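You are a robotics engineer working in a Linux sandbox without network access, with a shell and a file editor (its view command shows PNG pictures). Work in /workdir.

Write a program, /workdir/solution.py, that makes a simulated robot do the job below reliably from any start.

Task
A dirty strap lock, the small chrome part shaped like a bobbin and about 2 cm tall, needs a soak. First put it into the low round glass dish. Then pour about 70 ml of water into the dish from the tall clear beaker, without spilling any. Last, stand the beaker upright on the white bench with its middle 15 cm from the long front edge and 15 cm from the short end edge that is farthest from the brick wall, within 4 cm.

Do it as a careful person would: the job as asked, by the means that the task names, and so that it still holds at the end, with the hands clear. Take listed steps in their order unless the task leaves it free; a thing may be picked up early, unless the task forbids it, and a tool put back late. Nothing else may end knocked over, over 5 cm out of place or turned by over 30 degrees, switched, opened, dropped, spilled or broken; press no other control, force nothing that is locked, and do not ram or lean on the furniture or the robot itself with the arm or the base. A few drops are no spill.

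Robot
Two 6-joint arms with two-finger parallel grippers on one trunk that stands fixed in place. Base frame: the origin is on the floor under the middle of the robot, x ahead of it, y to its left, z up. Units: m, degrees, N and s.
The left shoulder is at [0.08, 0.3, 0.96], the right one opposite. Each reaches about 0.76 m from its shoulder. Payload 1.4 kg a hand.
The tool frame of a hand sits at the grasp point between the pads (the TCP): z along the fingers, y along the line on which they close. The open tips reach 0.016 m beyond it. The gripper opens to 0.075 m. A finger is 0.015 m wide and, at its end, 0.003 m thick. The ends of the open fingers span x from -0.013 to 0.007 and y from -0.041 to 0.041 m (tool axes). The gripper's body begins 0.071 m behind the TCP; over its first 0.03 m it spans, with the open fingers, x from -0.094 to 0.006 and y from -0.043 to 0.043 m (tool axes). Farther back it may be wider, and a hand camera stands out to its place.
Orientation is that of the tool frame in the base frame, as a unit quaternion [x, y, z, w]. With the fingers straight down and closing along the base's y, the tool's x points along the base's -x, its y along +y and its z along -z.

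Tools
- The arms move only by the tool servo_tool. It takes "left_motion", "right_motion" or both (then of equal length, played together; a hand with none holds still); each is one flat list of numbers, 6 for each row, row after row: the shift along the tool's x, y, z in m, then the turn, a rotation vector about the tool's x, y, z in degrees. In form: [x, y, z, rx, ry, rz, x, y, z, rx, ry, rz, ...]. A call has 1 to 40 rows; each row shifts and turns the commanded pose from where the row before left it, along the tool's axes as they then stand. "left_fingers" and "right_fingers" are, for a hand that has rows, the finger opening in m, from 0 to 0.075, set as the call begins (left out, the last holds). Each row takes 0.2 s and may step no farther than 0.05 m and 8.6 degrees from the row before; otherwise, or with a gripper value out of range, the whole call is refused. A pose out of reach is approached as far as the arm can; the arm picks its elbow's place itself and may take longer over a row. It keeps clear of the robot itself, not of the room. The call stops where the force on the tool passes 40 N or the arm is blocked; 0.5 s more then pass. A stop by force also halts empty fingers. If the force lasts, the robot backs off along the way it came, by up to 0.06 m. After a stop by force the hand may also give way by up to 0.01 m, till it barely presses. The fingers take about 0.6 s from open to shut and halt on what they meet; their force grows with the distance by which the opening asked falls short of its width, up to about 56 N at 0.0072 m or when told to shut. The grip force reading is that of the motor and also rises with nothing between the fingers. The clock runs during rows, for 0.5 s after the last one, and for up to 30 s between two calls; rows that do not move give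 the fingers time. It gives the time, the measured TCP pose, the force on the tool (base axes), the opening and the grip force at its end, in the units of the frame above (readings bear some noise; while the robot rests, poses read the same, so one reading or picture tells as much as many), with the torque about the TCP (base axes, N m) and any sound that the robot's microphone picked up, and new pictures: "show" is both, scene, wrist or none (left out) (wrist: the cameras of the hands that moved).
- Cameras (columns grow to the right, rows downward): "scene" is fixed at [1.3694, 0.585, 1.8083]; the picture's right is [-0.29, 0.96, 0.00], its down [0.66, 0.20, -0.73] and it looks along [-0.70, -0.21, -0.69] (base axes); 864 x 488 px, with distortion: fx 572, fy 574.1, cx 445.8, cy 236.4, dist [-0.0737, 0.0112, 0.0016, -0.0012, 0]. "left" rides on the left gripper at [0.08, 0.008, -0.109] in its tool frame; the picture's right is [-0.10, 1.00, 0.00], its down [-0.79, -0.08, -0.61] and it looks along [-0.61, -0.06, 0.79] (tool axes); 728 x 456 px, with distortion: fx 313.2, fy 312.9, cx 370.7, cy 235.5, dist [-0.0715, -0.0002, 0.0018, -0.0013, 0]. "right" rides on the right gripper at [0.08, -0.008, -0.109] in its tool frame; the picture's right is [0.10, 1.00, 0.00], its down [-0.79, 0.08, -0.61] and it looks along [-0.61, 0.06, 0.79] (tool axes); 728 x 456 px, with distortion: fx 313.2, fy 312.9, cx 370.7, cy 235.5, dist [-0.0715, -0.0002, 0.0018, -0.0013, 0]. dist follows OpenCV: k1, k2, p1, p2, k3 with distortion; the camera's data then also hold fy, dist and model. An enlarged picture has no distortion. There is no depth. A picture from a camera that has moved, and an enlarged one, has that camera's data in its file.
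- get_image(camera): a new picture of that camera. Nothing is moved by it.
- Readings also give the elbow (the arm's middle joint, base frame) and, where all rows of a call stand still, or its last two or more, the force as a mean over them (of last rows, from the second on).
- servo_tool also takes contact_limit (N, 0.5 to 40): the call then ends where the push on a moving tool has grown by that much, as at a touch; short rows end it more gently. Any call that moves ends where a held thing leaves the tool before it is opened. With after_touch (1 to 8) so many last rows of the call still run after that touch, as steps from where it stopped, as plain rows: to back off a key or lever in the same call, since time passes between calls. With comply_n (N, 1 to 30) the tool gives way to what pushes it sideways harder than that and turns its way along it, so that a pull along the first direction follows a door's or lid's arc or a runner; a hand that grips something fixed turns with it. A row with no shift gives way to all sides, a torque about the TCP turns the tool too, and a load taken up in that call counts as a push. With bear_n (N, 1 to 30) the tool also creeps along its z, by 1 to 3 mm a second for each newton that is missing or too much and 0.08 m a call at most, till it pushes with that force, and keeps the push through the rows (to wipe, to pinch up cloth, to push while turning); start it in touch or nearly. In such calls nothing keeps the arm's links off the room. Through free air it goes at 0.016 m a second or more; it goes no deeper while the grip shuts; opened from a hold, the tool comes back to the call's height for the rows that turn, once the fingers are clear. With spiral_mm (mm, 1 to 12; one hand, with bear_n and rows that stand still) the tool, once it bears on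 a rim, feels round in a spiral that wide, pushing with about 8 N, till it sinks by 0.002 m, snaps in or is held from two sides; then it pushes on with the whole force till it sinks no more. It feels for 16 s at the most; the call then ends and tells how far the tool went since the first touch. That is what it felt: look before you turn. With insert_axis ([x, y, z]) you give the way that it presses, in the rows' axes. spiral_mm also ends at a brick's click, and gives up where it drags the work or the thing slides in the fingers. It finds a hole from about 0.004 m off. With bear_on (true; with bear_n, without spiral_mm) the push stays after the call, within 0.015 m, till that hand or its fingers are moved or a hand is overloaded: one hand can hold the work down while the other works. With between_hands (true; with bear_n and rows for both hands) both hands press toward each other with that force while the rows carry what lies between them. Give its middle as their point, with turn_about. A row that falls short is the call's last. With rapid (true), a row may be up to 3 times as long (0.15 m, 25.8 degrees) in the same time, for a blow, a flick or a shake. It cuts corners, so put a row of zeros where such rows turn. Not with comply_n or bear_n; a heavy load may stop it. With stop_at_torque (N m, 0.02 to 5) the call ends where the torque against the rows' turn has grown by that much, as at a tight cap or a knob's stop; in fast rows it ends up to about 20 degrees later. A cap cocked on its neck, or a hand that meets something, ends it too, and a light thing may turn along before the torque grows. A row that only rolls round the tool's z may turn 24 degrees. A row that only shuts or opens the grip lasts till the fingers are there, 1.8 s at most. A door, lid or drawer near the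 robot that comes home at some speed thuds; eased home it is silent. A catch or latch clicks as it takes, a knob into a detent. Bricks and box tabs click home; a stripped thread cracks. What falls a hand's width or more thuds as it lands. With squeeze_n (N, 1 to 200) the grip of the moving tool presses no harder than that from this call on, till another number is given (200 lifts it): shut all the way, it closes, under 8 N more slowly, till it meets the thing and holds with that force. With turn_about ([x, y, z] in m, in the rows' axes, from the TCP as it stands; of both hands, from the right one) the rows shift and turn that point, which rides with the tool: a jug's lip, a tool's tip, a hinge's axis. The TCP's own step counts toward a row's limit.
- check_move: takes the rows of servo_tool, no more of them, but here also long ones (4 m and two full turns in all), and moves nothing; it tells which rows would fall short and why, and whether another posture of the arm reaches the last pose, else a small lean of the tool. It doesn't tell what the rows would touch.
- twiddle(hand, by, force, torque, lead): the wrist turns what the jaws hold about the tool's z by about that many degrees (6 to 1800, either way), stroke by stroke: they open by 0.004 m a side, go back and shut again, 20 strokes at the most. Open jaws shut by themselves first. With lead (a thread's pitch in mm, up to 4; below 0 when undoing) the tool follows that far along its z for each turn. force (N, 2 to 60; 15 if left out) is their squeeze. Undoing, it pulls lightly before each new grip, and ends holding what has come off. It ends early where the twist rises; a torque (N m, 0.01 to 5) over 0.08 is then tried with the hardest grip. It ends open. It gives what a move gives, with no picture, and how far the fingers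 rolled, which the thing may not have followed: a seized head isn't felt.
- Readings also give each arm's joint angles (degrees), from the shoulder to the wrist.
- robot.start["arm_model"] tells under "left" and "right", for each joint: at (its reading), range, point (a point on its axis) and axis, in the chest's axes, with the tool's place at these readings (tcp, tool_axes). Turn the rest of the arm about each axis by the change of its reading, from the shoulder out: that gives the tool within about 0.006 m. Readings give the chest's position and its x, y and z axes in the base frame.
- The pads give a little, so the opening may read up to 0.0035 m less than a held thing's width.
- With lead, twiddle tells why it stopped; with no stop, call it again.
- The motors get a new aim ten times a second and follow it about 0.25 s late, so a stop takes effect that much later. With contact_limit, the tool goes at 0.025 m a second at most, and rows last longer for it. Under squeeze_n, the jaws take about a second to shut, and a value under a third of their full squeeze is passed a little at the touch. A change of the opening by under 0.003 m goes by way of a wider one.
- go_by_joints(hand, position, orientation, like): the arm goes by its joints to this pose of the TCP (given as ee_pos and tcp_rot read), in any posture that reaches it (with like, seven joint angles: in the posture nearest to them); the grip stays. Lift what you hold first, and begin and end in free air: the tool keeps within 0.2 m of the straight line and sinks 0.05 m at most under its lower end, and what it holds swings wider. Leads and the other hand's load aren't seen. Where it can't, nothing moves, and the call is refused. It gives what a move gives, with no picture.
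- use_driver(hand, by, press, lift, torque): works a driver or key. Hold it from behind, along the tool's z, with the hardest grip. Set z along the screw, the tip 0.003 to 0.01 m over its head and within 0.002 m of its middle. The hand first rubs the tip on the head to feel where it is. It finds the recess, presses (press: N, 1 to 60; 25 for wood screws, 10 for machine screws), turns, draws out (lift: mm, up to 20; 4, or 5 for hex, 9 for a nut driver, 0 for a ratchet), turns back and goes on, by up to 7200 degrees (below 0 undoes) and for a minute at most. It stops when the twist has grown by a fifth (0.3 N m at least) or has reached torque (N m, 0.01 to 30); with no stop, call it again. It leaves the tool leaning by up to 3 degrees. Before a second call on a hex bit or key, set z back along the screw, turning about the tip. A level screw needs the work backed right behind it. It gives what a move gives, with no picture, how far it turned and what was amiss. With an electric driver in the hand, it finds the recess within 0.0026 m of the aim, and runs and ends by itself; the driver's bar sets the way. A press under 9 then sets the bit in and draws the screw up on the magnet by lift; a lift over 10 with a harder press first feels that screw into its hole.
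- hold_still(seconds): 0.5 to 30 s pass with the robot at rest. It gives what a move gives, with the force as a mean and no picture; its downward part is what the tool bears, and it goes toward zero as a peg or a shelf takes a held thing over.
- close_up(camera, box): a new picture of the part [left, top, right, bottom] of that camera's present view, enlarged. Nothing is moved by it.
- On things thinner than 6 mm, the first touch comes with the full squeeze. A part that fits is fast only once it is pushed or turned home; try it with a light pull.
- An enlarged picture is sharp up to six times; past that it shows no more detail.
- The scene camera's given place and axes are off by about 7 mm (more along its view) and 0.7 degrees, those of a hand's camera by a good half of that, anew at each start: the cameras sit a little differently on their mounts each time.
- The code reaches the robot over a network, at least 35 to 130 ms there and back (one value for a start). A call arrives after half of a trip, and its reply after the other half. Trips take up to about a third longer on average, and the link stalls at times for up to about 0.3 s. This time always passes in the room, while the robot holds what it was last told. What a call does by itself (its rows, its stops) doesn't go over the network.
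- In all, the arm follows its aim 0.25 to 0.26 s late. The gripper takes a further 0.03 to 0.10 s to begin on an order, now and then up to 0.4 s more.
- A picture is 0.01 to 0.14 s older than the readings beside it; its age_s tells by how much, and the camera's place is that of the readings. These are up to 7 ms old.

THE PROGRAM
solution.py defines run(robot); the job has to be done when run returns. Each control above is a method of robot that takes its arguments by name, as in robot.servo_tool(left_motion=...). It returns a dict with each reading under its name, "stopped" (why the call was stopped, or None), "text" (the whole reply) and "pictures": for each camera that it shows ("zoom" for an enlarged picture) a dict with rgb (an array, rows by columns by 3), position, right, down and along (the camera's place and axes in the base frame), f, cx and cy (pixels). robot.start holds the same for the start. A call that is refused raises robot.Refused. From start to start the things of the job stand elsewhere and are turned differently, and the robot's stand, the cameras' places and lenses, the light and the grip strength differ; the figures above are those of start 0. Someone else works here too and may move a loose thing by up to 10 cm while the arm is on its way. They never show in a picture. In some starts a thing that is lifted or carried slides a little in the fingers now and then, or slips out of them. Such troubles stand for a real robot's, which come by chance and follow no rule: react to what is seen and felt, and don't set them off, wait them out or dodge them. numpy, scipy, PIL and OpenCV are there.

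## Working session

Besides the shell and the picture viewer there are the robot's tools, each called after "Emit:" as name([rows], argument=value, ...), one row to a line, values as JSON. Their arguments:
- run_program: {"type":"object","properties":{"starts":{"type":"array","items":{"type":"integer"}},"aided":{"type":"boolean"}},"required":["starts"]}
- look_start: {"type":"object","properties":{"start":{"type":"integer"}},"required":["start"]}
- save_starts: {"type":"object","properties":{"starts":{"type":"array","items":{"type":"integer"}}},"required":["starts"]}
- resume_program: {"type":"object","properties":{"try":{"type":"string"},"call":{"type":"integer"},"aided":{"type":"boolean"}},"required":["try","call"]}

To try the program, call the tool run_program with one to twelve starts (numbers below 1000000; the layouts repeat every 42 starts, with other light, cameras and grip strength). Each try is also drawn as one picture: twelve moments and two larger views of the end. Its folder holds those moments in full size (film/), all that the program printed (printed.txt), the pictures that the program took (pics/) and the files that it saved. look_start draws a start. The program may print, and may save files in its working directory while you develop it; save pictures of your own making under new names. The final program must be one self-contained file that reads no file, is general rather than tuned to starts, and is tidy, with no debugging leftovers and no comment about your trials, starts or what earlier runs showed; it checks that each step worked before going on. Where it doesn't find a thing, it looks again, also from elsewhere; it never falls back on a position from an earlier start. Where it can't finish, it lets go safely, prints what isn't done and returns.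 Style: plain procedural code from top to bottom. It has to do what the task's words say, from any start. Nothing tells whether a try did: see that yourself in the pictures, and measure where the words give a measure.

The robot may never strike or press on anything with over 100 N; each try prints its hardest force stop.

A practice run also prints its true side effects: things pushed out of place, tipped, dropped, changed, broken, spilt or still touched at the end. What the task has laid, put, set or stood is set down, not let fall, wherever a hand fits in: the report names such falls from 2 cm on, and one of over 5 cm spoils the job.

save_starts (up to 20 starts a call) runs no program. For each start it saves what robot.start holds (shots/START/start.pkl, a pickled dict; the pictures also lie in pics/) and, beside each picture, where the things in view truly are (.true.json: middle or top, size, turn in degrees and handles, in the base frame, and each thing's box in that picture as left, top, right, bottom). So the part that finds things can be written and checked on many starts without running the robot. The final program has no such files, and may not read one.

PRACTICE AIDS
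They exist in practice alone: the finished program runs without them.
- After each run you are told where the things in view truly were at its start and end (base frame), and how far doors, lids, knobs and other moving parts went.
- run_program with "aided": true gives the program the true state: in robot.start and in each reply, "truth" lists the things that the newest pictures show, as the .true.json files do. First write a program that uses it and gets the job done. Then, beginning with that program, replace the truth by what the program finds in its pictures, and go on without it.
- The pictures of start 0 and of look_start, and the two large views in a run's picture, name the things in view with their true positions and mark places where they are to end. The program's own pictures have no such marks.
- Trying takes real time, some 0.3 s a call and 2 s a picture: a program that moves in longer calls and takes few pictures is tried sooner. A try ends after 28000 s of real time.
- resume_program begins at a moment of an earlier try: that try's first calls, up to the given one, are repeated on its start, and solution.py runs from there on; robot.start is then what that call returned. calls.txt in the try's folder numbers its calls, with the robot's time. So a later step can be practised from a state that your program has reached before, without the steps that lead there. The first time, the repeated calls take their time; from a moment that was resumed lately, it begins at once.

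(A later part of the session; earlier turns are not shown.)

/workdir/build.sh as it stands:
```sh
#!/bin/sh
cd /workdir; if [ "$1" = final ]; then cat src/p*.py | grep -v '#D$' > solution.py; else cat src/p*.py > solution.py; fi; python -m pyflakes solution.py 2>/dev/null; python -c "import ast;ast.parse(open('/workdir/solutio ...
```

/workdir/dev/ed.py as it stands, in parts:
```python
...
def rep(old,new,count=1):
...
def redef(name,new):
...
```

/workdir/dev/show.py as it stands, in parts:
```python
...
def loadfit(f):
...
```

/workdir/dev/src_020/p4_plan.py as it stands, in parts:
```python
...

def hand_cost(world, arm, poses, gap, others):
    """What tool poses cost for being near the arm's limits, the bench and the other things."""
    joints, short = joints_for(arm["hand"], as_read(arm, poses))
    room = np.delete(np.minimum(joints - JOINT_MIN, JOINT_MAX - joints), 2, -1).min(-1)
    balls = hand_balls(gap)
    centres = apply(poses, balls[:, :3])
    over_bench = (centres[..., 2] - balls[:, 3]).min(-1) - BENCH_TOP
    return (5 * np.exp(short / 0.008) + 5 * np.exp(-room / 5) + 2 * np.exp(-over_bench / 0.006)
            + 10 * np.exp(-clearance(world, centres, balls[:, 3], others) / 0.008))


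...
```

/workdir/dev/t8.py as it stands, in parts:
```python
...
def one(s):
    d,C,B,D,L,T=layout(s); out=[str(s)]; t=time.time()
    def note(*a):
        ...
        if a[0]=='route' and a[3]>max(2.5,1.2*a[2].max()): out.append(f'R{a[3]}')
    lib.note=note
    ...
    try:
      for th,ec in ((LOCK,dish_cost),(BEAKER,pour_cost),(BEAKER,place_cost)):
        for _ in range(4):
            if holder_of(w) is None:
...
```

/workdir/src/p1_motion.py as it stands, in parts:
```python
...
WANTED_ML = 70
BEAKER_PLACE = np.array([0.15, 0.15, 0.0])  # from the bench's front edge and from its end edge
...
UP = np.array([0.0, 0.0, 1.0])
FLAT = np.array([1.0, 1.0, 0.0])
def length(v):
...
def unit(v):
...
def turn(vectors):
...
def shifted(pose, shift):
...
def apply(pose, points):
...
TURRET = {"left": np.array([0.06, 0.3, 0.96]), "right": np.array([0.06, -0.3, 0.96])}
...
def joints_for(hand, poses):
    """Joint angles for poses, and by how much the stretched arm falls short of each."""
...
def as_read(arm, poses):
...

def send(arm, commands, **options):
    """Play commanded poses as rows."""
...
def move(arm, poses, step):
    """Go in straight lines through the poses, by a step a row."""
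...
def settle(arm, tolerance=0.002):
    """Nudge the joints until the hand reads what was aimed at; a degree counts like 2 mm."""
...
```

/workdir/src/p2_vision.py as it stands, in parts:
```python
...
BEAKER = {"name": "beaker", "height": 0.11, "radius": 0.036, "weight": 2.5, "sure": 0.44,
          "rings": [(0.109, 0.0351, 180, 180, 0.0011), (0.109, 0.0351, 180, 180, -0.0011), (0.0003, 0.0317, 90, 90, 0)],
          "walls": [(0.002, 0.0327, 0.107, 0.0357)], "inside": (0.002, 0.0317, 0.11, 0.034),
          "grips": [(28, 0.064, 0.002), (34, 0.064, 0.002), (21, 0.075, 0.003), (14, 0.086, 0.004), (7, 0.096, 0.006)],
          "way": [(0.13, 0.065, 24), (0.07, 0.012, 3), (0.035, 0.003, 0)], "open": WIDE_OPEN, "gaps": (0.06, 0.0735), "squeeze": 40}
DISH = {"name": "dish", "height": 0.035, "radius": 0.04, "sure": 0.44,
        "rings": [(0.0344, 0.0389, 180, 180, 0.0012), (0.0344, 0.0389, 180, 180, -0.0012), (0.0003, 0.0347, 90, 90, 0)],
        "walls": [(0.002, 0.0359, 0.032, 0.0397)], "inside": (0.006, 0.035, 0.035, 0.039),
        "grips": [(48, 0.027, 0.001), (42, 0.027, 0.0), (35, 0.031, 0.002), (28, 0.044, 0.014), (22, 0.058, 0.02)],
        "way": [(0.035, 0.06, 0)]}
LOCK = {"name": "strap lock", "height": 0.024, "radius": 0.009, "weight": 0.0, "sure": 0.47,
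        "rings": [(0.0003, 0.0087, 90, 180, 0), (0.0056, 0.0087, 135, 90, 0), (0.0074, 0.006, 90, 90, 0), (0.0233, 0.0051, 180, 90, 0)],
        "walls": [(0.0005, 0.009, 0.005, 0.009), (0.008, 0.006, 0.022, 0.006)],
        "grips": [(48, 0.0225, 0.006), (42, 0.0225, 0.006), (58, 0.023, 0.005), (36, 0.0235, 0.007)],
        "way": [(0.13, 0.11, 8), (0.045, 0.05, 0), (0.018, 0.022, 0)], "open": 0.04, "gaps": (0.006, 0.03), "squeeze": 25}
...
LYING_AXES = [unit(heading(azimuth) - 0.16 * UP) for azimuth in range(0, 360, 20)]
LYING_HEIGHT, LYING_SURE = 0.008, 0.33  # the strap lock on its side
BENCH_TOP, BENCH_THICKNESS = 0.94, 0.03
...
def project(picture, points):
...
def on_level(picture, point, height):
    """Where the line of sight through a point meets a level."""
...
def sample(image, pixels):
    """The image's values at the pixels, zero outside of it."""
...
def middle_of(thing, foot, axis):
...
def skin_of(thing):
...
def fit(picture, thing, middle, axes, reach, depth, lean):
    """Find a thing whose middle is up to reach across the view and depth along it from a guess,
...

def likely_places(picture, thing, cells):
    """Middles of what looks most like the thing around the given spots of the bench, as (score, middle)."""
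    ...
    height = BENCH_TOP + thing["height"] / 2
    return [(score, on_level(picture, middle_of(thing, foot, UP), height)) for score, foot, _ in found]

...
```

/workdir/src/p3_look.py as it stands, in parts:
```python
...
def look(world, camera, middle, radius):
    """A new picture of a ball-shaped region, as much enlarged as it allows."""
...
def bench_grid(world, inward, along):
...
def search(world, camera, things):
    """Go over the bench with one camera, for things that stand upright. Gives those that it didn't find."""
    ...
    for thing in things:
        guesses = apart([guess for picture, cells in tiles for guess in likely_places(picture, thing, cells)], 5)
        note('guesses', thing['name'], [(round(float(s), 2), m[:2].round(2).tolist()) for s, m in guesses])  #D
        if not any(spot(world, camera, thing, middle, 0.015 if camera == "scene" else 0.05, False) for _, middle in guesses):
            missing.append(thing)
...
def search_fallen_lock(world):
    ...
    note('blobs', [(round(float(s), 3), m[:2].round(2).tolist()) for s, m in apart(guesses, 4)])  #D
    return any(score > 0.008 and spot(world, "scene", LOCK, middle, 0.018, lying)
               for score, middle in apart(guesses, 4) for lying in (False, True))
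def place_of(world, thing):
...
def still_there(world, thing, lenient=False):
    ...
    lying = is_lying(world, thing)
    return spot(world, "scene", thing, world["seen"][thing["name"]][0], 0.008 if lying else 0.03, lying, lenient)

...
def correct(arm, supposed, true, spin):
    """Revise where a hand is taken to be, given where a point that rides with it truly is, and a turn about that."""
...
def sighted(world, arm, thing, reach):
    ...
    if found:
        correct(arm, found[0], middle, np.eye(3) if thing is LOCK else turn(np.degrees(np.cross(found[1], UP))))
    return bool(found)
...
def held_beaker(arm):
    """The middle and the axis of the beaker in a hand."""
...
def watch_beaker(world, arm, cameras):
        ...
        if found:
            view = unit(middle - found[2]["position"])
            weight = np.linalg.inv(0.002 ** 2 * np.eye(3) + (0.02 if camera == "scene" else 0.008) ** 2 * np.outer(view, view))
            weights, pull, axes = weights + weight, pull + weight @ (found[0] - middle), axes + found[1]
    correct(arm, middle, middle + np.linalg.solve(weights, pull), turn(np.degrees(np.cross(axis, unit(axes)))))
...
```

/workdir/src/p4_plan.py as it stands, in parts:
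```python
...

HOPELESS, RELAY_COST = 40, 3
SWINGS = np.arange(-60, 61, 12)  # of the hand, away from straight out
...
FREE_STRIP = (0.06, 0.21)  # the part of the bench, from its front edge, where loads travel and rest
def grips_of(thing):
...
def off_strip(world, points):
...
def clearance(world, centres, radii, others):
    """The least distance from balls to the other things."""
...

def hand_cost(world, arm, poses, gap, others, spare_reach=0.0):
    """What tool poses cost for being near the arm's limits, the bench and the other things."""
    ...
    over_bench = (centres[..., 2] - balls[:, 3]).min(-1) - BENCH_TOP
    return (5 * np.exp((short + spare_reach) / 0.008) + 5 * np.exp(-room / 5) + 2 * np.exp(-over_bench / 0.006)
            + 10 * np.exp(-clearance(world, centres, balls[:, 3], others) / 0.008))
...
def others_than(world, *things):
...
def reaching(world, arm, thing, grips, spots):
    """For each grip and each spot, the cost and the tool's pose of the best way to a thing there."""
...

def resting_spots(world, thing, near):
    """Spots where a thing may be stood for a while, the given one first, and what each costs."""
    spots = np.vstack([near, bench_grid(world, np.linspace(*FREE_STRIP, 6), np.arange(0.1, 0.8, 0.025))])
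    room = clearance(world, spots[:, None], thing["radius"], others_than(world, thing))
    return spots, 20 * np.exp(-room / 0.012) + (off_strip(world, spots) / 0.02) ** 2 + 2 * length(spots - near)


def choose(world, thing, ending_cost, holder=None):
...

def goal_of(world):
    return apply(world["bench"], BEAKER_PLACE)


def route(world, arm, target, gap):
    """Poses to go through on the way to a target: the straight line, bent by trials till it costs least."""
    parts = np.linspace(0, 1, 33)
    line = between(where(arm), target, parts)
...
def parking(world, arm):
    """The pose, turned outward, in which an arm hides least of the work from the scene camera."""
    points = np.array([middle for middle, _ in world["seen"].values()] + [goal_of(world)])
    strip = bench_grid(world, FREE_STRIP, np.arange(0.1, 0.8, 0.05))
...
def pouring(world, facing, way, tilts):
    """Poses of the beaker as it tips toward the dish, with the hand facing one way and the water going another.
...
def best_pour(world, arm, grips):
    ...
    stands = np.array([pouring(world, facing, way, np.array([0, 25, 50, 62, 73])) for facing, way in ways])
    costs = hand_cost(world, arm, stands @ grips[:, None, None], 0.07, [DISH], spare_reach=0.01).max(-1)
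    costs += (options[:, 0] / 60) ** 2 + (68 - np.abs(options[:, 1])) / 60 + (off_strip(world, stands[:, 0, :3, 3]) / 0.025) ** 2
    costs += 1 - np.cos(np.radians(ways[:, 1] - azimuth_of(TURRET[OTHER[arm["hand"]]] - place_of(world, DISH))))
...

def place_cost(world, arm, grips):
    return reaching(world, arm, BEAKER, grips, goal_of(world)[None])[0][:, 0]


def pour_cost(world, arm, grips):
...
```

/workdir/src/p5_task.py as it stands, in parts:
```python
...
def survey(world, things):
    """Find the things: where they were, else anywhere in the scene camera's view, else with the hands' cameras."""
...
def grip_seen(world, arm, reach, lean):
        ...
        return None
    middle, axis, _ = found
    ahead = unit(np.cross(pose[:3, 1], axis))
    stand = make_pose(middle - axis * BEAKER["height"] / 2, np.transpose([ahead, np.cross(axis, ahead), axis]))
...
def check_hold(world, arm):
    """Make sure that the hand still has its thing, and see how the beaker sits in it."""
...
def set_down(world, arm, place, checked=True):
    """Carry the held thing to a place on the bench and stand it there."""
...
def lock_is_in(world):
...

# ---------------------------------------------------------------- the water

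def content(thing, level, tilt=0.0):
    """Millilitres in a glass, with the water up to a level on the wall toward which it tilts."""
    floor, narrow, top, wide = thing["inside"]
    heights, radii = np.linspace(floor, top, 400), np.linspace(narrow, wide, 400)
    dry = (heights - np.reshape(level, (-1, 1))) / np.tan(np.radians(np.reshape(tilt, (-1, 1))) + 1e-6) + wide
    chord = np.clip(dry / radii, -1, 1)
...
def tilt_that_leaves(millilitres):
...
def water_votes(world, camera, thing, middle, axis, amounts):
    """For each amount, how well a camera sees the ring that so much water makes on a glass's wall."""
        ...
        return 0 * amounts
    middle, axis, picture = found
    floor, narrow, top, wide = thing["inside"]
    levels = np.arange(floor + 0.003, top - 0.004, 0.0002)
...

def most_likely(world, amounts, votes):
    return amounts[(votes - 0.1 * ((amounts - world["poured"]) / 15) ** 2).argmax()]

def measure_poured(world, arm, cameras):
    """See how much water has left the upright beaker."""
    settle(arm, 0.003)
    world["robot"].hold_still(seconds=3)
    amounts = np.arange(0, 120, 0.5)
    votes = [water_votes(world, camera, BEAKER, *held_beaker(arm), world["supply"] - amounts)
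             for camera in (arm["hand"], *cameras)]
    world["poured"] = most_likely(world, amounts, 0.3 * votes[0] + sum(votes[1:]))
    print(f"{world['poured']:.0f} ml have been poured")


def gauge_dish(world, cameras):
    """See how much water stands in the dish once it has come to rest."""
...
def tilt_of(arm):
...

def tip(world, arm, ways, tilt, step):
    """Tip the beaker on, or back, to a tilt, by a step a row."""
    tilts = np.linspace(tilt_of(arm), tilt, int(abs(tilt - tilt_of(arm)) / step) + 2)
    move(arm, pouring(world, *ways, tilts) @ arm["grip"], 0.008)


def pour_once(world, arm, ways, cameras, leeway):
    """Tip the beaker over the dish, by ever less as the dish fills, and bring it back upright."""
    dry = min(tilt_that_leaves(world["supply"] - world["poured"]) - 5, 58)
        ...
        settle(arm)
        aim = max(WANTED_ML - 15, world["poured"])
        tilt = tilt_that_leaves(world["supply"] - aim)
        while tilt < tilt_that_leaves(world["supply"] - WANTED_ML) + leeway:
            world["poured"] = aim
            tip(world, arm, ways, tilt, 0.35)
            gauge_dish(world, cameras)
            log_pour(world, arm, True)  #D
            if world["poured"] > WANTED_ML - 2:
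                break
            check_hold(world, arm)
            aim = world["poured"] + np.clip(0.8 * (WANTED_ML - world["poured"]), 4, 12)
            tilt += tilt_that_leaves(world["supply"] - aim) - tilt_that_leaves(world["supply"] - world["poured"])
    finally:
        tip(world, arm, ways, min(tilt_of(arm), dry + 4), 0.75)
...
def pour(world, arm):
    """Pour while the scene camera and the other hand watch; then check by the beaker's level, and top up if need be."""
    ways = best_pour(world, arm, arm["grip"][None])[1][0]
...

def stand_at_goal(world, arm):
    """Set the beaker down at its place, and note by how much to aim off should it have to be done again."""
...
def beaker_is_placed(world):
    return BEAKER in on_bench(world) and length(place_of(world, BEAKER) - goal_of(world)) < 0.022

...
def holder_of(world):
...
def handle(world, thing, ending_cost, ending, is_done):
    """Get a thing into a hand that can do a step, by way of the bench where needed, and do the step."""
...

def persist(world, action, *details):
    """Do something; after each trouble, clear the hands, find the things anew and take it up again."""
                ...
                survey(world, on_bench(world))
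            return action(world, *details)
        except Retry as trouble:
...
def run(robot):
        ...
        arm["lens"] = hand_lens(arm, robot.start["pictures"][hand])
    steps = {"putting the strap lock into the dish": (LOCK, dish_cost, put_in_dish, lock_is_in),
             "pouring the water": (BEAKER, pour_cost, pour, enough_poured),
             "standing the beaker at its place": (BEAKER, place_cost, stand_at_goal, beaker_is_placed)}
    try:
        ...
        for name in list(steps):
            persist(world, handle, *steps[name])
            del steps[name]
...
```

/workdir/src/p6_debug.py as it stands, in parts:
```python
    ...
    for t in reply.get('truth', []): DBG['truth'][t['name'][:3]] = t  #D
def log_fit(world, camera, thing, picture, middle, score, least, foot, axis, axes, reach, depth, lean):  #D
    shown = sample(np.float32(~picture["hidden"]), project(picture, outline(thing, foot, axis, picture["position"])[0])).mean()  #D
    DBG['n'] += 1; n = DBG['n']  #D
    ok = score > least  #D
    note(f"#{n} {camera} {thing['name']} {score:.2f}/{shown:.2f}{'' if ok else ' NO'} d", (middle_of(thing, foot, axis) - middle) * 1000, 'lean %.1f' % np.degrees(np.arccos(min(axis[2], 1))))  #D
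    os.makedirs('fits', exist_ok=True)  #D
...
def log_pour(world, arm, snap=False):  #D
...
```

```bash
cd /workdir/dev; grep -h "guesses strap" ../runs/023_*/log.txt | cut -c1-175 | head -20; python - <<'E'
from ed import *
redef('seek','''
def is_chrome(picture, middle):
    """Chrome mirrors the white bench: it is neither coloured nor dark."""
    colour = np.median(sample(picture["rgb"], project(picture, middle + (skin_of(LOCK) - skin_of(LOCK).mean(0)) / 2)), 0)
    return colour.max() > 50 and colour.min() > 0.58 * colour.max()


def seek(world, camera, thing, guess, axes, reach, lean=None, lenient=False):
    """Look closely for a thing near a guess of its middle. Gives the sighting, or None."""
    picture = look(world, camera, guess, reach + np.hypot(thing["radius"], thing["height"] / 2))
    depth = 0.03 if camera == "scene" else 1.3 * reach
    score, foot, axis = fit(picture, thing, guess, axes, reach, depth, lean or (1 if camera == "scene" else 6))
    middle = middle_of(thing, foot, axis)
    least = (LYING_SURE if thing is LOCK and axis[2] < 0.5 else thing["sure"]) * (0.8 if lenient else 1)
    aside = length(np.cross(middle - guess, unit(middle - picture["position"])))
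    seen = score > least and aside < 1.2 * reach + 0.003 and (thing is not LOCK or is_chrome(picture, middle))
    log_fit(world, camera, thing, picture, guess, score, seen, foot, axis, axes, reach, depth, lean)  #D
    return {"score": score, "middle": middle, "axis": axis, "picture": picture} if seen else None
''')
rep("middle, score, least, foot, axis, axes, reach, depth, lean):  #D","middle, score, ok, foot, axis, axes, reach, depth, lean):  #D")
rep("    ok = score > least  #D\n","")
rep('"weight": 0.0, "sure": 0.47','"weight": 0.0, "sure": 0.41')
rep("LYING_HEIGHT, LYING_SURE = 0.008, 0.33","LYING_HEIGHT, LYING_SURE = 0.008, 0.32")
redef('spot','''
def spot(world, camera, thing, guesses, reach, lying=False, lenient=False):
    """Note where a thing rests on the bench, if it is found near one of the guesses."""
    sightings = []
    for guess in guesses:
        found = seek(world, camera, thing, guess, LYING_AXES if lying else [UP], reach, 12 if lying else None, lenient)
        if found:
            sightings.append(found)
            if found["score"] > thing["sure"] + 0.12:
                break
    if sightings:
        found = max(sightings, key=lambda one: one["score"])
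        height = BENCH_TOP + (LYING_HEIGHT if lying else thing["height"] / 2)
        middle = on_level(found["picture"], found["middle"], height) if camera == "scene" else found["middle"]
        world["seen"][thing["name"]] = (middle * FLAT + height * UP, found["axis"] if lying else UP)
    return bool(sightings)
''')
rep("for guess in likely_places(picture, thing, cells)], 5)","for guess in likely_places(picture, thing, cells)], 8)")
rep('''        if not any(spot(world, camera, thing, middle, 0.015 if camera == "scene" else 0.05, False) for _, middle in guesses):''',
'''        if not spot(world, camera, thing, [middle for _, middle in guesses], 0.015 if camera == "scene" else 0.05):''')
rep('spot(world, "scene", LOCK, middle, 0.018, lying)','spot(world, "scene", LOCK, [middle], 0.018, lying)')
rep('spot(world, "scene", thing, world["seen"][thing["name"]][0], 0.008','spot(world, "scene", thing, world["seen"][thing["name"]][:1], 0.008')
rep('''correct(arm, found[0], middle, np.eye(3) if thing is LOCK else turn(np.degrees(np.cross(found[1], UP))))''','''correct(arm, found["middle"], middle, np.eye(3) if thing is LOCK else turn(np.degrees(np.cross(found["axis"], UP))))''')
rep('''view = unit(middle - found[2]["position"])''','''view = unit(middle - found["picture"]["position"])''')
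rep('''pull + weight @ (found[0] - middle), axes + found[1]''','''pull + weight @ (found["middle"] - middle), axes + found["axis"]''')
rep('''    middle, axis, _ = found
''','''    middle, axis = found["middle"], found["axis"]
''')
rep('''    middle, axis, picture = found
''','''    middle, axis, picture = found["middle"], found["axis"], found["picture"]
''')
rep('''    return [(score, on_level(picture, middle_of(thing, foot, UP), height)) for score, foot, _ in found]''',
'''    found = [(score, on_level(picture, middle_of(thing, foot, UP), height)) for score, foot, _ in found]
    return [(score, middle) for score, middle in found if thing is not LOCK or is_chrome(picture, middle)]''')
src=open('/workdir/src/p3_look.py').read(); import re
m=re.search(r'def is_chrome.*?\n\n\n',src,re.S); open('/workdir/src/p3_look.py','w').write(src.replace(m[0],''))
rep('def likely_places(',m[0]+'def likely_places(')
E
cat > t15.py <<'E'
from show import *
V=[]
for f in sorted(glob.glob('/workdir/runs/019_*/fits/*.pkl')+glob.glob('/workdir/runs/02[03]_*/fits/*.pkl')):
    d=pickle.load(open(f,'rb'))
    if d['name']!='strap lock' or d['score']<0.5: continue
    d=loadfit(f); p=d['picture']; middle=middle_of(LOCK,d['foot'],d['axis'])
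    c=np.median(sample(p["rgb"], project(p, middle + (skin_of(LOCK) - skin_of(LOCK).mean(0)) / 2)), 0); V.append((d['camera']=='scene',c.max(),c.min()/c.max()))
V=np.array(V)
for k in (0,1): print(k,np.sort(V[V[:,0]==k][:,1])[:8],np.sort(V[V[:,0]==k][:,2])[:8].round(2))
E
python t15.py
```

```text
0 guesses strap lock [(0.44, [0.67, 0.15]), (0.35, [0.53, 0.59]), (0.35, [0.52, 0.27]), (0.33, [0.64, 0.29]), (0.33, [0.53, 0.7])]
0 guesses strap lock [(0.54, [0.52, 0.06]), (0.37, [0.43, -0.36]), (0.35, [0.4, 0.49]), (0.35, [0.57, 0.22]), (0.3, [0.45, 0.29])]
63.1 guesses strap lock [(0.52, [0.52, 0.14]), (0.37, [0.4, 0.49]), (0.34, [0.57, 0.2]), (0.25, [0.59, 0.23]), (0.25, [0.71, -0.4])]
0 guesses strap lock [(0.54, [0.5, 0.14]), (0.49, [0.47, 0.24]), (0.39, [0.4, 0.68]), (0.32, [0.53, 0.38]), (0.25, [0.71, -0.2])]
0 guesses strap lock [(0.43, [0.53, 0.0]), (0.43, [0.52, -0.26]), (0.35, [0.74, -0.33]), (0.31, [0.63, 0.3]), (0.29, [0.53, -0.24])]
0 guesses strap lock [(0.4, [0.81, -0.32]), (0.39, [0.58, -0.04]), (0.36, [0.86, 0.46]), (0.34, [0.77, -0.33]), (0.3, [0.78, -0.16])]
86.5 guesses strap lock [(0.4, [0.81, -0.31]), (0.36, [0.86, 0.46]), (0.34, [0.77, -0.33]), (0.31, [0.63, 0.26]), (0.3, [0.77, -0.17])]
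0 guesses strap lock [(0.51, [0.51, -0.43]), (0.38, [0.54, -0.01]), (0.34, [0.3, -0.15]), (0.34, [0.74, 0.1]), (0.32, [0.61, -0.26])]
0 guesses strap lock [(0.54, [0.76, -0.32]), (0.33, [0.58, -0.06]), (0.33, [0.76, 0.03]), (0.31, [0.64, 0.14]), (0.31, [0.77, -0.39])]
69.6 guesses strap lock [(0.55, [0.76, -0.32]), (0.34, [0.52, -0.08]), (0.33, [0.76, 0.03]), (0.3, [0.64, 0.14]), (0.3, [0.77, -0.39])]
0 guesses strap lock [(0.41, [0.61, -0.14]), (0.38, [0.69, 0.09]), (0.36, [0.79, -0.49]), (0.33, [0.81, 0.22]), (0.28, [0.71, 0.08])]
84.6 guesses strap lock [(0.38, [0.69, 0.09]), (0.36, [0.79, -0.49]), (0.33, [0.81, 0.22]), (0.29, [0.47, -0.0]), (0.29, [0.78, -0.43])]
0 guesses strap lock [(0.4, [0.58, 0.23]), (0.39, [0.72, 0.62]), (0.37, [0.66, -0.18]), (0.29, [0.71, 0.02]), (0.27, [0.64, -0.01])]
0 guesses strap lock [(0.42, [0.61, 0.21]), (0.31, [0.71, -0.21]), (0.29, [0.37, 0.21]), (0.27, [0.41, 0.26]), (0.26, [0.42, -0.19])]
87.8 guesses strap lock [(0.32, [0.71, -0.21]), (0.31, [0.52, 0.24]), (0.3, [0.58, -0.03]), (0.27, [0.42, -0.19]), (0.26, [0.7, -0.19])]
0 guesses strap lock [(0.42, [0.61, 0.13]), (0.35, [0.47, -0.25]), (0.32, [0.78, -0.39]), (0.31, [0.46, 0.48]), (0.3, [0.66, 0.23])]
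0 guesses strap lock [(0.48, [0.54, 0.02]), (0.47, [0.49, -0.32]), (0.32, [0.78, -0.48]), (0.31, [0.66, -0.01]), (0.29, [0.72, 0.01])]
0 [ 90.   90.5  90.5  91.   94.   98.   98.5 100.5] [0.75 0.75 0.75 0.77 0.77 0.77 0.77 0.79]
1 [106.  107.5 108.5 111.  111.  111.5 112.  112. ] [0.76 0.77 0.78 0.78 0.79 0.79 0.8  0.8 ]
```

```bash
cd /workdir/dev; python - <<'E'
from ed import *
rep('''def hand_cost(world, arm, poses, gap, others, spare_reach=0.0):''','''def hand_cost(world, arm, poses, gap, others):''')
rep("5 * np.exp((short + spare_reach) / 0.008)","5 * np.exp(short / 0.008)")
rep('''    costs = hand_cost(world, arm, stands @ grips[:, None, None], 0.07, [DISH], spare_reach=0.01).max(-1)
''','''    poses = stands @ grips[:, None, None]
    costs = (hand_cost(world, arm, poses, 0.07, [DISH]) + np.clip(6 - 150 * spare_reach(arm, poses), 0, 6)).max(-1)
''')
rep('''def send(arm, commands''','''def spare_reach(arm, poses):
    return -joints_for(arm["hand"], as_read(arm, poses))[1]


def send(arm, commands''')
redef('tip','''
def tip(world, arm, ways, tilt, step):
    """Tip the beaker on, or back, to a tilt, by a step a row. A stretched arm pours into the dish's nearer half."""
    tilts = np.linspace(tilt_of(arm), tilt, int(abs(tilt - tilt_of(arm)) / step) + 2)
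    poses = pouring(world, *ways, tilts) @ arm["grip"]
    inward = unit((TURRET[arm["hand"]] - place_of(world, DISH)) * FLAT)
    move(arm, shifted(poses, np.outer(np.clip(0.018 - spare_reach(arm, poses), 0, 0.013), inward)), 0.008)
''')
redef('most_likely','''
def most_likely(votes, expected):
    """The amount poured that the votes speak for, or the expected one where they are too faint."""
    merits = (votes > 0.17) * votes - 0.1 * ((AMOUNTS - expected) / 20) ** 2
    return AMOUNTS[merits.argmax()]


def dish_votes(world, cameras):
    return sum(water_votes(world, camera, DISH, *world["seen"]["dish"], AMOUNTS + LOCK_ML) for camera in cameras)
''')
rep('''# ---------------------------------------------------------------- the water

''','''# ---------------------------------------------------------------- the water

AMOUNTS = np.arange(0, 120, 0.5)
LOCK_ML = 3  # the room that the strap lock takes up in the dish


''')
redef('measure_poured','''
def measure_poured(world, arm, cameras):
    """See how much water has gone from the upright beaker into the dish."""
    settle(arm, 0.003)
    world["robot"].hold_still(seconds=3)
    votes = sum(water_votes(world, camera, BEAKER, *held_beaker(arm), world["supply"] - AMOUNTS) for camera in cameras)
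    world["poured"] = most_likely(votes + dish_votes(world, cameras), world["poured"])
    print(f"{world['poured']:.0f} ml have been poured")
''')
redef('gauge_dish','')
rep('''def pour_once(''','''def fills_up(world, arm, cameras):
    """Watch the dish for as long as the water runs. Tells whether it is about to have enough."""
    expected = world["supply"] - content(BEAKER, BEAKER["height"], tilt_of(arm) - 1.3)[0]
    for wait in [1.5] + 10 * [0.5]:
        world["robot"].hold_still(seconds=wait)
        before = world["poured"]
        world["poured"] = most_likely(dish_votes(world, cameras), max(before, expected))
        note('DISH', world['poured'], 'expected', round(expected))  #D
        rise = np.clip(world["poured"] - before, 0, 5)
        if world["poured"] + rise >= WANTED_ML - 1.5:
            return True
        if rise < 1.5:
            break
    return False


def pour_once(''')
rep('''        aim = max(WANTED_ML - 15, world["poured"])
        tilt = tilt_that_leaves(world["supply"] - aim)
        while tilt < tilt_that_leaves(world["supply"] - WANTED_ML) + leeway:
            world["poured"] = aim
            tip(world, arm, ways, tilt, 0.35)
            gauge_dish(world, cameras)
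            log_pour(world, arm, True)  #D
            if world["poured"] > WANTED_ML - 2:
                break
            check_hold(world, arm)
            aim = world["poured"] + np.clip(0.8 * (WANTED_ML - world["poured"]), 4, 12)
            tilt += tilt_that_leaves(world["supply"] - aim) - tilt_that_leaves(world["supply"] - world["poured"])
''','''        tilt = tilt_that_leaves(world["supply"] - max(WANTED_ML - 15, world["poured"]))
        while tilt < tilt_that_leaves(world["supply"] - WANTED_ML) + leeway:
            tip(world, arm, ways, tilt, 0.35)
            if fills_up(world, arm, cameras):
                break
            log_pour(world, arm, True)  #D
            check_hold(world, arm)
            tilt += np.clip((WANTED_ML - world["poured"]) / 20, 0.5, 1.2)
''')
rep('"""Pour while the scene camera and the other hand watch; then check by the beaker\'s level, and top up if need be."""','"""Pour while the scene camera and the other hand watch; then check both levels, and top up if need be."""')
# the beaker's place as a variable
redef('goal_of','''
def goal_of(world):
    """The beaker's last place, a little off the mark should the dish stand close to it."""
    mark = apply(world["bench"], BEAKER_PLACE)
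    away = mark - place_of(world, DISH)
    return mark + unit(away) * np.clip(0.095 - length(away), 0, 0.025)
''')
rep('''+ [goal_of(world)])''','''+ [apply(world["bench"], BEAKER_PLACE)])''')
redef('place_cost','''
def place_cost(world, arm, grips):
    return reaching(world, arm, BEAKER, grips, world["place"][None])[0][:, 0]
''')
open('/workdir/src/p4_plan.py','a').write('''

def place_aside(world):
    """Where the beaker had best stand while the strap lock is handled: where it is, unless it is much in the way."""
    spots, costs = resting_spots(world, BEAKER, place_of(world, BEAKER))
    moving = np.array([reaching(world, arm, BEAKER, grips_of(BEAKER), spots)[0] for arm in world["arms"].values()])
    costs += 2 * RELAY_COST + (moving + moving[..., :1]).min((0, 1))
    costs[0] = 0
    for index, place in enumerate(spots):
        supposed = {**world, "seen": {**world["seen"], "beaker": (place, UP)}}
        for thing in (LOCK, DISH):
            costs[index] += min(reaching(supposed, arm, thing, grips_of(thing), place_of(world, thing)[None])[0].min()
                                for arm in world["arms"].values())
    note('aside', costs[0].round(1), costs.min().round(1), spots[costs.argmin()] * 100)  #D
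    return spots[costs.argmin()]
''')
redef('resting_spots','''
def resting_spots(world, thing, near):
    """Spots where a thing may be stood for a while, the given one first, and what each costs."""
    spots = np.vstack([near, bench_grid(world, np.linspace(*FREE_STRIP, 6), np.arange(0.225, 0.8, 0.025))])
    room = clearance(world, spots[:, None], thing["radius"], others_than(world, thing))
    return spots, 20 * np.exp(-room / 0.012) + (off_strip(world, spots) / 0.02) ** 2 + 2 * length(spots - near)
''')
redef('stand_at_goal','''
def stand_at_place(world, arm):
    """Set the beaker down at its place, and note by how much to aim off should it have to be done again."""
    set_down(world, arm, world["place"] + world["allowance"])
    survey(world, [BEAKER])
    world["allowance"] = np.clip(world["allowance"] + world["place"] - place_of(world, BEAKER), -0.03, 0.03)
''')
rep('length(place_of(world, BEAKER) - goal_of(world)) < 0.022','length(place_of(world, BEAKER) - world["place"]) < 0.022')
rep('''def persist(world, action, *details):''','''def do_lock(world):
    holder = holder_of(world)
    if holder is None:
        if lock_is_in(world):
            return
        world["place"] = place_aside(world)
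    if holder is None or holder["held"] is BEAKER:
        handle(world, BEAKER, place_cost, stand_at_place, beaker_is_placed)
    handle(world, LOCK, dish_cost, put_in_dish, lock_is_in)


def do_water(world):
    world.update(place=goal_of(world), allowance=np.zeros(3))
    handle(world, BEAKER, pour_cost, pour, enough_poured)


def do_beaker(world):
    world["place"] = goal_of(world)
    handle(world, BEAKER, place_cost, stand_at_place, beaker_is_placed)


def persist(world, action):''')
rep("return action(world, *details)","return action(world)")
rep('''    steps = {"putting the strap lock into the dish": (LOCK, dish_cost, put_in_dish, lock_is_in),
             "pouring the water": (BEAKER, pour_cost, pour, enough_poured),
             "standing the beaker at its place": (BEAKER, place_cost, stand_at_goal, beaker_is_placed)}''','''    steps = {"putting the strap lock into the dish": do_lock, "pouring the water": do_water,
             "standing the beaker at its place": do_beaker}''')
rep("persist(world, handle, *steps[name])","persist(world, steps[name])")
s=open('t8.py').read()
s=s.replace("    try:\n      for th,ec","    w['place']=goal_of(w); pa=place_aside(w)\n    if length(pa-B)>0.01: out.append('ASIDE %d,%d'%tuple(pa[:2]*100)); w['seen']['beaker']=(middle_of(BEAKER,pa,UP),UP)\n    try:\n      for th,ec")
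open('t8.py','w').write(s)
E
time python t8.py "range(42)" | cut -c1-150
```

```text
0 s:l42(2.7) d35 | b:l21(8.7) P-12,-68(4.8) | b:l21(5.2)>59,15 b:r14(1.8) R4.9 | 4s
1 s:r42(1.2) d48 | b:r21(5.4) P36,40(3.7) R2.6 | b:r21(0.1) | 3s
2 s:l48(4.0) d28 | b:l14(14.8) P-12,-68(10.7) | b:l14(3.7)>54,7 b:r28(0.1) | 4s
3 s:l48(0.8) d48 | b:l21(5.9) P-24,-55(3.9) | b:l21(0.7) R3.6 | 3s
4 s:l48(0.8) d48 | b:l28(2.8) P-24,-40(2.2) | b:l28(0.2) | 3s
5 s:r48(0.8) d48 | b:l28(6.0)>47,15 b:r28(2.7) P24,40(3.1) | b:r28(0.0) | 4s
6 s:l48(6.1) d42 | b:l21(5.7) P-24,-55(4.1) | b:l21(0.4) | 3s
7 s:l36(6.6) d42 | b:r21(6.2) P12,68(5.6) | b:r21(0.1) | 3s
8 s:l48(7.5) d22 | b:l28(15.6)>56,15 b:r14(12.2) P12,68(10.9) | b:r14(0.2) | 4s
9 s:r48(1.2) d42 | b:r21(6.0) P24,55(4.9) | b:r21(0.1) | 3s
10 s:l42(1.2) d48 | b:l28(7.5) P-24,-55(4.1) | b:l28(3.4)>48,15 b:r28(0.2) | 4s
11 s:r48(0.8) d48 | b:l28(7.0)>48,12 b:r28(3.7) P36,40(4.1) | b:r28(0.0) | 4s
12 s:l48(1.3) d42 | b:l21(6.2) P-12,-68(4.8) | b:l21(0.1) | 3s
13 s:r48(0.9) d48 | b:r14(7.1) P24,55(5.7) R3.9 | b:r14(0.2) | 3s
14 s:r48(0.8) d48 | b:l28(8.2)>48,12 b:r28(4.7) P24,55(5.0) | b:r28(0.1) | 4s
15 ASIDE 56,42 s:l42(1.0) d48 | b:l21(5.3) P-36,-40(3.0) | b:l21(1.0) R2.8 | 3s
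16 s:l48(1.3) d42 | b:l21(5.6) P-24,-55(4.0) | b:l21(0.4) | 3s
17 s:l42(2.4) d35 | b:l21(7.2) P-12,-68(5.0) | b:l21(1.0) | 3s
18 s:r48(1.0) d48 | b:l28(8.0)>51,10 b:r28(4.7) P24,55(5.0) | b:r28(0.0) | 4s
19 s:l48(1.4) d42 | b:l14(7.8) P-24,-55(5.2) | b:l14(0.8) | 3s
20 s:r48(0.8) d48 | b:l7(11.7)>57,2 b:r28(5.0) P-36,-40(4.6) | b:r28(0.0) | 4s
21 s:l48(0.8) d48 | b:l21(4.7) P-36,-40(3.1) | b:l21(0.4) | 3s
22 s:l36(7.3) d22 | b:l7(19.1)>63,2 b:r21(6.8) P24,68(5.7) R6.2 | b:r21(0.4) | 4s
23 s:l48(4.3) d22 | b:r14(7.6) P12,68(6.3) | b:r14(0.2) | 3s
24 s:l42(1.6) d48 R3.9 | b:l28(2.7) P-24,-40(2.3) | b:l28(0.0) | 3s
25 s:l48(0.9) d48 | b:l21(5.6) P-24,-55(3.9) | b:l21(0.4) R3.6 | 3s
26 s:l36(7.0) d22 | b:l7(19.7) P-12,-68(15.1) | b:l7(4.2)>54,7 b:r28(0.1) | 4s
27 s:l48(0.8) d48 | b:r28(2.9) P36,40(3.1) | b:r28(0.0) | 3s
28 s:l48(1.8) d42 | b:l28(7.0)>54,7 b:r28(3.4) P36,40(3.8) | b:r28(0.0) | 4s
29 s:r36(1.9) d48 | b:l14(7.6) P-12,-68(5.3) | b:l14(0.4) R8.5 | 3s
30 s:l48(1.1) d48 | b:r28(3.2) P36,40(3.4) | b:r28(0.0) | 3s
31 s:l42(1.6) d48 | b:l28(6.2)>48,12 b:r28(2.8) P36,40(3.2) R2.8 | b:r28(0.0) | 4s
32 s:l48(1.9) d35 | b:l21(6.5) P-12,-68(4.8) | b:l21(0.4) | 3s
33 s:r48(3.3) d28 | b:r7(12.0) P12,68(8.6) | b:r7(0.7) | 3s
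34 s:l48(1.4) d42 | b:l14(9.3) P-24,-55(5.1) | b:l14(3.6)>54,10 b:r28(0.2) R2.8 | 4s
35 s:l36(328799.4)>59,-2 no way was found to move the strap lock within the arms' reach 1s
36 s:r36(2.2) d42 | b:l21(9.7)>54,7 b:r28(5.1) P24,55(5.5) | b:r28(0.0) | 4s
37 s:l42(1.8) d48 R3.7 | b:l21(4.5) P-24,-40(2.8) | b:l21(0.4) | 3s
38 s:l48(1.0) d48 | b:l21(5.9) P-36,-40(3.7) | b:l21(0.9) R3.0 | 3s
39 s:l48(1.1) d48 | b:l21(5.7) P-24,-55(4.0) | b:l21(0.4) | 3s
40 s:l48(0.9) d48 | b:l21(4.8) P-36,-40(3.1) | b:l21(0.4) | 3s
41 s:l48(1.9) d42 | b:l21(7.2) P-12,-68(5.0) | b:l21(1.0) | 3s
real	1m8.215s
user	1m53.634s
sys	0m20.348s
```

```bash
cd /workdir/dev; python - <<'E'
from ed import *
redef('resting_spots','''
def resting_spots(world, thing, near):
    """Spots where a thing may be stood for a while, the given one first, and what each costs."""
    spots = bench_grid(world, np.linspace(*FREE_STRIP, 6), np.arange(0.1, 0.8, 0.025))
    spots = np.vstack([near, spots[length(spots - apply(world["bench"], BEAKER_PLACE)) > 0.07]])
    room = clearance(world, spots[:, None], thing["radius"], others_than(world, thing))
    return spots, 20 * np.exp(-room / 0.012) + (off_strip(world, spots) / 0.02) ** 2 + 2 * length(spots - near)
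''')
rep("HOPELESS, RELAY_COST = 40, 3","HOPELESS, RELAY_COST = 100, 3")
E
python t8.py "[0,15,29]"; cd ..; ./build.sh
```

```text
0 s:l42(2.7) d35 | b:l21(8.7) P-12,-68(4.8) | b:l21(4.7)>59,-9 R4.9 b:r28(0.8) | 3s
15 ASIDE 56,42 s:l42(1.0) d48 | b:l21(5.3) P-36,-40(3.0) | b:l21(1.0) R2.8 | 3s
29 s:r36(1.9) d48 | b:l14(7.6) P-12,-68(5.3) | b:l14(0.4) R8.5 | 3s
1429 solution.py
```

Emit:
run_program(starts=[99,101,102,103,107,108,109,110,111,112,113,104])

```text
start 99: the program ran to its end; ended at 303 s after 254 calls; force stops 0; side effects: none; picture: runs/025_start99/film.png
truly, at the start (base frame, m): chrome strap lock middle [0.668, 0.303, 0.952], turned 178.0 degrees; glass cleaning dish middle [0.554, 0.082, 0.958], turned -61.0 degrees; beaker of water middle [0.598, 0.341, 0.995], turned 98.0 degrees; bench front strip top [0.615, 0.38, 0.94], turned 0.0 degrees; open-ended spanner middle [0.815, -0.179, 0.941], turned 5.0 degrees
truly, at the end (base frame, m): chrome strap lock middle [0.546, 0.083, 0.956], turned 148.0 degrees; glass cleaning dish middle [0.554, 0.082, 0.958], turned -62.0 degrees; beaker of water middle [0.637, -0.072, 0.995], turned 54.0 degrees; bench front strip top [0.615, 0.38, 0.94], turned 0.0 degrees
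The beaker holds 181 ml
68 ml have been poured
Done
end beaker 112.5; end dish 70.0; t 302.1 cpu 51

start 101: the program ran to its end; ended at 368 s after 298 calls; force stops 0; side effects: none; picture: runs/025_start101/film.png
truly, at the start (base frame, m): chrome strap lock middle [0.519, 0.218, 0.952], turned 50.0 degrees; glass cleaning dish middle [0.667, 0.138, 0.958], turned 45.0 degrees; beaker of water middle [0.597, 0.274, 0.995], turned -92.0 degrees; bench front strip top [0.615, 0.38, 0.94], turned 0.0 degrees; open-ended spanner middle [0.815, -0.179, 0.941], turned 5.0 degrees
truly, at the end (base frame, m): chrome strap lock middle [0.667, 0.141, 0.956], turned 62.0 degrees; glass cleaning dish middle [0.667, 0.138, 0.958], turned 45.0 degrees; beaker of water middle [0.634, -0.079, 0.995], turned -132.0 degrees; bench front strip top [0.615, 0.38, 0.94], turned 0.0 degrees
truly, parts that move: amplifier power key slides from 0 (shut) to 2 (open) mm: -0 at the start, -0 to -0 on the way, -0 at the end
The beaker holds 181 ml
Looking again: the left hand doesn't see the strap lock where it was
!! 151.2 stopped in row 12 (left hand): the held thing left the tool; the commanded pose is now the measured one
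Looking again: the left arm stopped short (stopped in row 12 (left hand): the held thing left the tool; the commanded pose is now the measured one)
Looking again: the beaker has slid in the fingers
67 ml have been poured
Done
end beaker 115.0; end dish 69.0; t 366.5 cpu 61

start 102: the program ran to its end; ended at 269 s after 216 calls; force stops 0; side effects: none; picture: runs/025_start102/film.png
truly, at the start (base frame, m): chrome strap lock middle [0.468, -0.006, 0.952], turned -65.0 degrees; glass cleaning dish middle [0.619, -0.136, 0.958], turned 96.0 degrees; beaker of water middle [0.637, 0.186, 0.995], turned -90.0 degrees; bench front strip top [0.565, 0.13, 0.94], turned 0.0 degrees; dusting brush middle [0.72, -0.28, 0.948], turned 90.0 degrees
truly, at the end (base frame, m): chrome strap lock middle [0.623, -0.136, 0.956], turned -85.0 degrees; glass cleaning dish middle [0.619, -0.136, 0.958], turned 96.0 degrees; beaker of water middle [0.58, -0.311, 0.995], turned -144.0 degrees; bench front strip top [0.565, 0.13, 0.94], turned 0.0 degrees
truly, parts that move: tuner input socket turns from 0 (shut) to 360 (open) degrees: 0 at the start, 0 to 0 on the way, 0 at the end; amplifier volume knob turns from 0 (shut) to 300 (open) degrees: 0 at the start, 0 to 0 on the way, 0 at the end; amplifier gain knob turns from 0 (shut) to 300 (open) degrees: 150 at the start, 150 to 150 on the way, 150 at the end; amplifier power key slides from 0 (shut) to 2 (open) mm: -0 at the start, -0 to -0 on the way, -0 at the end
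The beaker holds 180 ml
70 ml have been poured
Done
end beaker 111.5; end dish 71.5; t 267.6 cpu 45

start 103: the program ran to its end; ended at 235 s after 191 calls; force stops 0; side effects: none; picture: runs/025_start103/film.png
truly, at the start (base frame, m): chrome strap lock middle [0.614, 0.107, 0.952], turned 142.0 degrees; glass cleaning dish middle [0.657, 0.209, 0.958], turned 64.0 degrees; beaker of water middle [0.597, 0.349, 0.995], turned -52.0 degrees; bench front strip top [0.615, 0.33, 0.94], turned 0.0 degrees
truly, at the end (base frame, m): chrome strap lock middle [0.657, 0.211, 0.956], turned 153.0 degrees; glass cleaning dish middle [0.657, 0.209, 0.958], turned 64.0 degrees; beaker of water middle [0.628, -0.116, 0.995], turned -97.0 degrees; bench front strip top [0.615, 0.33, 0.94], turned 0.0 degrees
truly, parts that move: amplifier power key slides from 0 (shut) to 2 (open) mm: -0 at the start, -0 to -0 on the way, -0 at the end
The beaker holds 182 ml
72 ml have been poured
!! 222.7 left hand out of reach, approached as far as the arm can: row 1 (row 1: the arm can't take that pose from this posture; short by 0.0 m and 4.0 degrees)
Looking again: the left arm stopped short (out of reach)
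Done
end beaker 111.5; end dish 72.5; t 233.8 cpu 41

start 107: the program ran to its end; ended at 300 s after 256 calls; force stops 0; side effects: none; picture: runs/025_start107/film.png
truly, at the start (base frame, m): chrome strap lock middle [0.548, 0.157, 0.952], turned -145.0 degrees; glass cleaning dish middle [0.658, -0.036, 0.958], turned -16.0 degrees; beaker of water middle [0.632, 0.101, 0.995], turned -145.0 degrees; bench front strip top [0.615, 0.18, 0.94], turned 0.0 degrees
truly, at the end (base frame, m): chrome strap lock middle [0.646, -0.033, 0.952], turned -123.0 degrees; glass cleaning dish middle [0.658, -0.036, 0.958], turned -16.0 degrees; beaker of water middle [0.623, -0.275, 0.995], turned -177.0 degrees; bench front strip top [0.615, 0.18, 0.94], turned 0.0 degrees
The beaker holds 182 ml
Looking again: the beaker has slid in the fingers
68 ml have been poured
Done
end beaker 117.0; end dish 71.0; t 298.9 cpu 58

start 108: the program ran to its end; ended at 221 s after 171 calls; force stops 0; side effects: none; picture: runs/025_start108/film.png
truly, at the start (base frame, m): chrome strap lock middle [0.624, 0.247, 0.952], turned 51.0 degrees; glass cleaning dish middle [0.505, 0.083, 0.958], turned 128.0 degrees; beaker of water middle [0.478, 0.238, 0.995], turned -96.0 degrees; bench front strip top [0.515, 0.38, 0.94], turned 0.0 degrees; open-ended spanner middle [0.715, -0.179, 0.941], turned 5.0 degrees; dusting brush middle [0.67, -0.03, 0.948], turned 90.0 degrees
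truly, at the end (base frame, m): chrome strap lock middle [0.5, 0.084, 0.956], turned 52.0 degrees; glass cleaning dish middle [0.505, 0.083, 0.958], turned 128.0 degrees; beaker of water middle [0.526, -0.081, 0.995], turned -124.0 degrees; bench front strip top [0.515, 0.38, 0.94], turned 0.0 degrees
truly, parts that move: amplifier power key slides from 0 (shut) to 2 (open) mm: -0 at the start, -0 to -0 on the way, -0 at the end
The beaker holds 182 ml
68 ml have been poured
Done
end beaker 112.0; end dish 70.5; t 220.0 cpu 38

start 109: the program ran to its end; ended at 236 s after 201 calls; force stops 0; side effects: none; picture: runs/025_start109/film.png
truly, at the start (base frame, m): chrome strap lock middle [0.468, 0.141, 0.952], turned -149.0 degrees; glass cleaning dish middle [0.562, 0.02, 0.958], turned 43.0 degrees; beaker of water middle [0.618, 0.23, 0.995], turned 58.0 degrees; bench front strip top [0.565, 0.33, 0.94], turned 0.0 degrees
truly, at the end (base frame, m): chrome strap lock middle [0.563, 0.019, 0.956], turned -158.0 degrees; glass cleaning dish middle [0.562, 0.02, 0.958], turned 43.0 degrees; beaker of water middle [0.585, -0.12, 0.995], turned 27.0 degrees; bench front strip top [0.565, 0.33, 0.94], turned 0.0 degrees
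The beaker holds 181 ml
Looking again: the left hand doesn't see the strap lock where it was
71 ml have been poured
Done
end beaker 112.5; end dish 74.0; t 234.5 cpu 48

start 110: the program ran to its end; ended at 287 s after 232 calls; force stops 0; side effects: none; picture: runs/025_start110/film.png
truly, at the start (base frame, m): chrome strap lock middle [0.584, -0.07, 0.952], turned 92.0 degrees; glass cleaning dish middle [0.712, 0.024, 0.958], turned 94.0 degrees; beaker of water middle [0.619, 0.141, 0.995], turned -32.0 degrees; bench front strip top [0.615, 0.18, 0.94], turned 0.0 degrees
truly, at the end (base frame, m): chrome strap lock middle [0.707, 0.027, 0.952], turned 63.0 degrees; glass cleaning dish middle [0.712, 0.024, 0.958], turned 94.0 degrees; beaker of water middle [0.63, -0.274, 0.995], turned -68.0 degrees; bench front strip top [0.615, 0.18, 0.94], turned 0.0 degrees
truly, parts that move: amplifier power key slides from 0 (shut) to 2 (open) mm: -0 at the start, -0 to -0 on the way, -0 at the end
The beaker holds 180 ml
64 ml have been poured
Done
end beaker 119.0; end dish 69.0; t 286.0 cpu 65

start 111: the program ran to its end; ended at 212 s after 181 calls; force stops 0; side effects: none; picture: runs/025_start111/film.png
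truly, at the start (base frame, m): chrome strap lock middle [0.428, 0.054, 0.952], turned 141.0 degrees; glass cleaning dish middle [0.494, -0.031, 0.958], turned 105.0 degrees; beaker of water middle [0.51, 0.142, 0.995], turned 80.0 degrees; bench front strip top [0.515, 0.18, 0.94], turned 0.0 degrees
truly, at the end (base frame, m): chrome strap lock middle [0.489, -0.031, 0.956], turned 143.0 degrees; glass cleaning dish middle [0.494, -0.031, 0.958], turned 105.0 degrees; beaker of water middle [0.53, -0.272, 0.995], turned 33.0 degrees; bench front strip top [0.515, 0.18, 0.94], turned 0.0 degrees; dusting brush middle [0.67, -0.23, 0.948], turned 90.0 degrees; open-ended spanner middle [0.715, -0.379, 0.941], turned 5.0 degrees
The beaker holds 181 ml
68 ml have been poured
Done
end beaker 120.5; end dish 71.0; t 211.0 cpu 40

start 112: the program ran to its end; ended at 291 s after 235 calls; force stops 0; side effects: none; picture: runs/025_start112/film.png
truly, at the start (base frame, m): chrome strap lock middle [0.509, -0.004, 0.952], turned -73.0 degrees; glass cleaning dish middle [0.548, -0.079, 0.958], turned 17.0 degrees; beaker of water middle [0.676, 0.168, 0.995], turned -116.0 degrees; bench front strip top [0.615, 0.18, 0.94], turned 0.0 degrees
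truly, at the end (base frame, m): chrome strap lock middle [0.548, -0.082, 0.956], turned -65.0 degrees; glass cleaning dish middle [0.548, -0.079, 0.958], turned 17.0 degrees; beaker of water middle [0.631, -0.266, 0.995], turned -163.0 degrees; bench front strip top [0.615, 0.18, 0.94], turned 0.0 degrees
truly, parts that move: amplifier power key slides from 0 (shut) to 2 (open) mm: -0 at the start, -0 to -0 on the way, -0 at the end; amplifier volume knob turns from 0 (shut) to 300 (open) degrees: 0 at the start, 0 to 0 on the way, 0 at the end
The beaker holds 181 ml
66 ml have been poured
Done
end beaker 114.0; end dish 69.5; t 290.3 cpu 44

start 113: the program ran to its end; ended at 278 s after 211 calls; force stops 0; side effects: none; picture: runs/025_start113/film.png
truly, at the start (base frame, m): chrome strap lock middle [0.528, 0.134, 0.952], turned -58.0 degrees; glass cleaning dish middle [0.578, -0.052, 0.958], turned 60.0 degrees; beaker of water middle [0.652, 0.327, 0.995], turned -120.0 degrees; bench front strip top [0.565, 0.28, 0.94], turned 0.0 degrees
truly, at the end (base frame, m): chrome strap lock middle [0.58, -0.052, 0.956], turned -80.0 degrees; glass cleaning dish middle [0.578, -0.052, 0.958], turned 61.0 degrees; beaker of water middle [0.584, -0.164, 0.995], turned -170.0 degrees; bench front strip top [0.565, 0.28, 0.94], turned 0.0 degrees
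truly, parts that move: tuner input socket turns from 0 (shut) to 360 (open) degrees: 0 at the start, 0 to 0 on the way, 0 at the end; tuner power key slides from 0 (shut) to 2 (open) mm: -0 at the start, -0 to -0 on the way, -0 at the end; amplifier volume knob turns from 0 (shut) to 300 (open) degrees: 0 at the start, 0 to 0 on the way, 0 at the end; amplifier power key slides from 0 (shut) to 2 (open) mm: -0 at the start, -0 to -0 on the way, -0 at the end; amplifier gain knob turns from 0 (shut) to 300 (open) degrees: 150 at the start, 150 to 150 on the way, 150 at the end; amplifier input socket turns from 0 (shut) to 360 (open) degrees: 0 at the start, 0 to 0 on the way, 0 at the end
The beaker holds 182 ml
72 ml have been poured
Done
end beaker 113.5; end dish 75.0; t 276.4 cpu 50

start 104: the program ran to its end; ended at 266 s after 202 calls; force stops 0; side effects: none; picture: runs/025_start104/film.png
truly, at the start (base frame, m): chrome strap lock middle [0.547, 0.005, 0.952], turned 148.0 degrees; glass cleaning dish middle [0.578, -0.166, 0.958], turned 64.0 degrees; beaker of water middle [0.768, 0.133, 0.995], turned 117.0 degrees; bench front strip top [0.774, 0.117, 0.94], turned -45.0 degrees; open-ended spanner middle [0.521, -0.42, 0.941], turned -40.0 degrees; dusting brush middle [0.594, -0.283, 0.948], turned 45.0 degrees
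truly, at the end (base frame, m): chrome strap lock middle [0.58, -0.167, 0.956], turned 129.0 degrees; glass cleaning dish middle [0.578, -0.166, 0.958], turned 64.0 degrees; beaker of water middle [0.467, -0.216, 0.995], turned 87.0 degrees; bench front strip top [0.774, 0.117, 0.94], turned -45.0 degrees; open-ended spanner middle [0.521, -0.42, 0.941], turned -40.0 degrees; dusting brush middle [0.594, -0.283, 0.948], turned 45.0 degrees
The beaker holds 181 ml
73 ml have been poured
Done
end beaker 109.0; end dish 74.5; t 264.6 cpu 43
```

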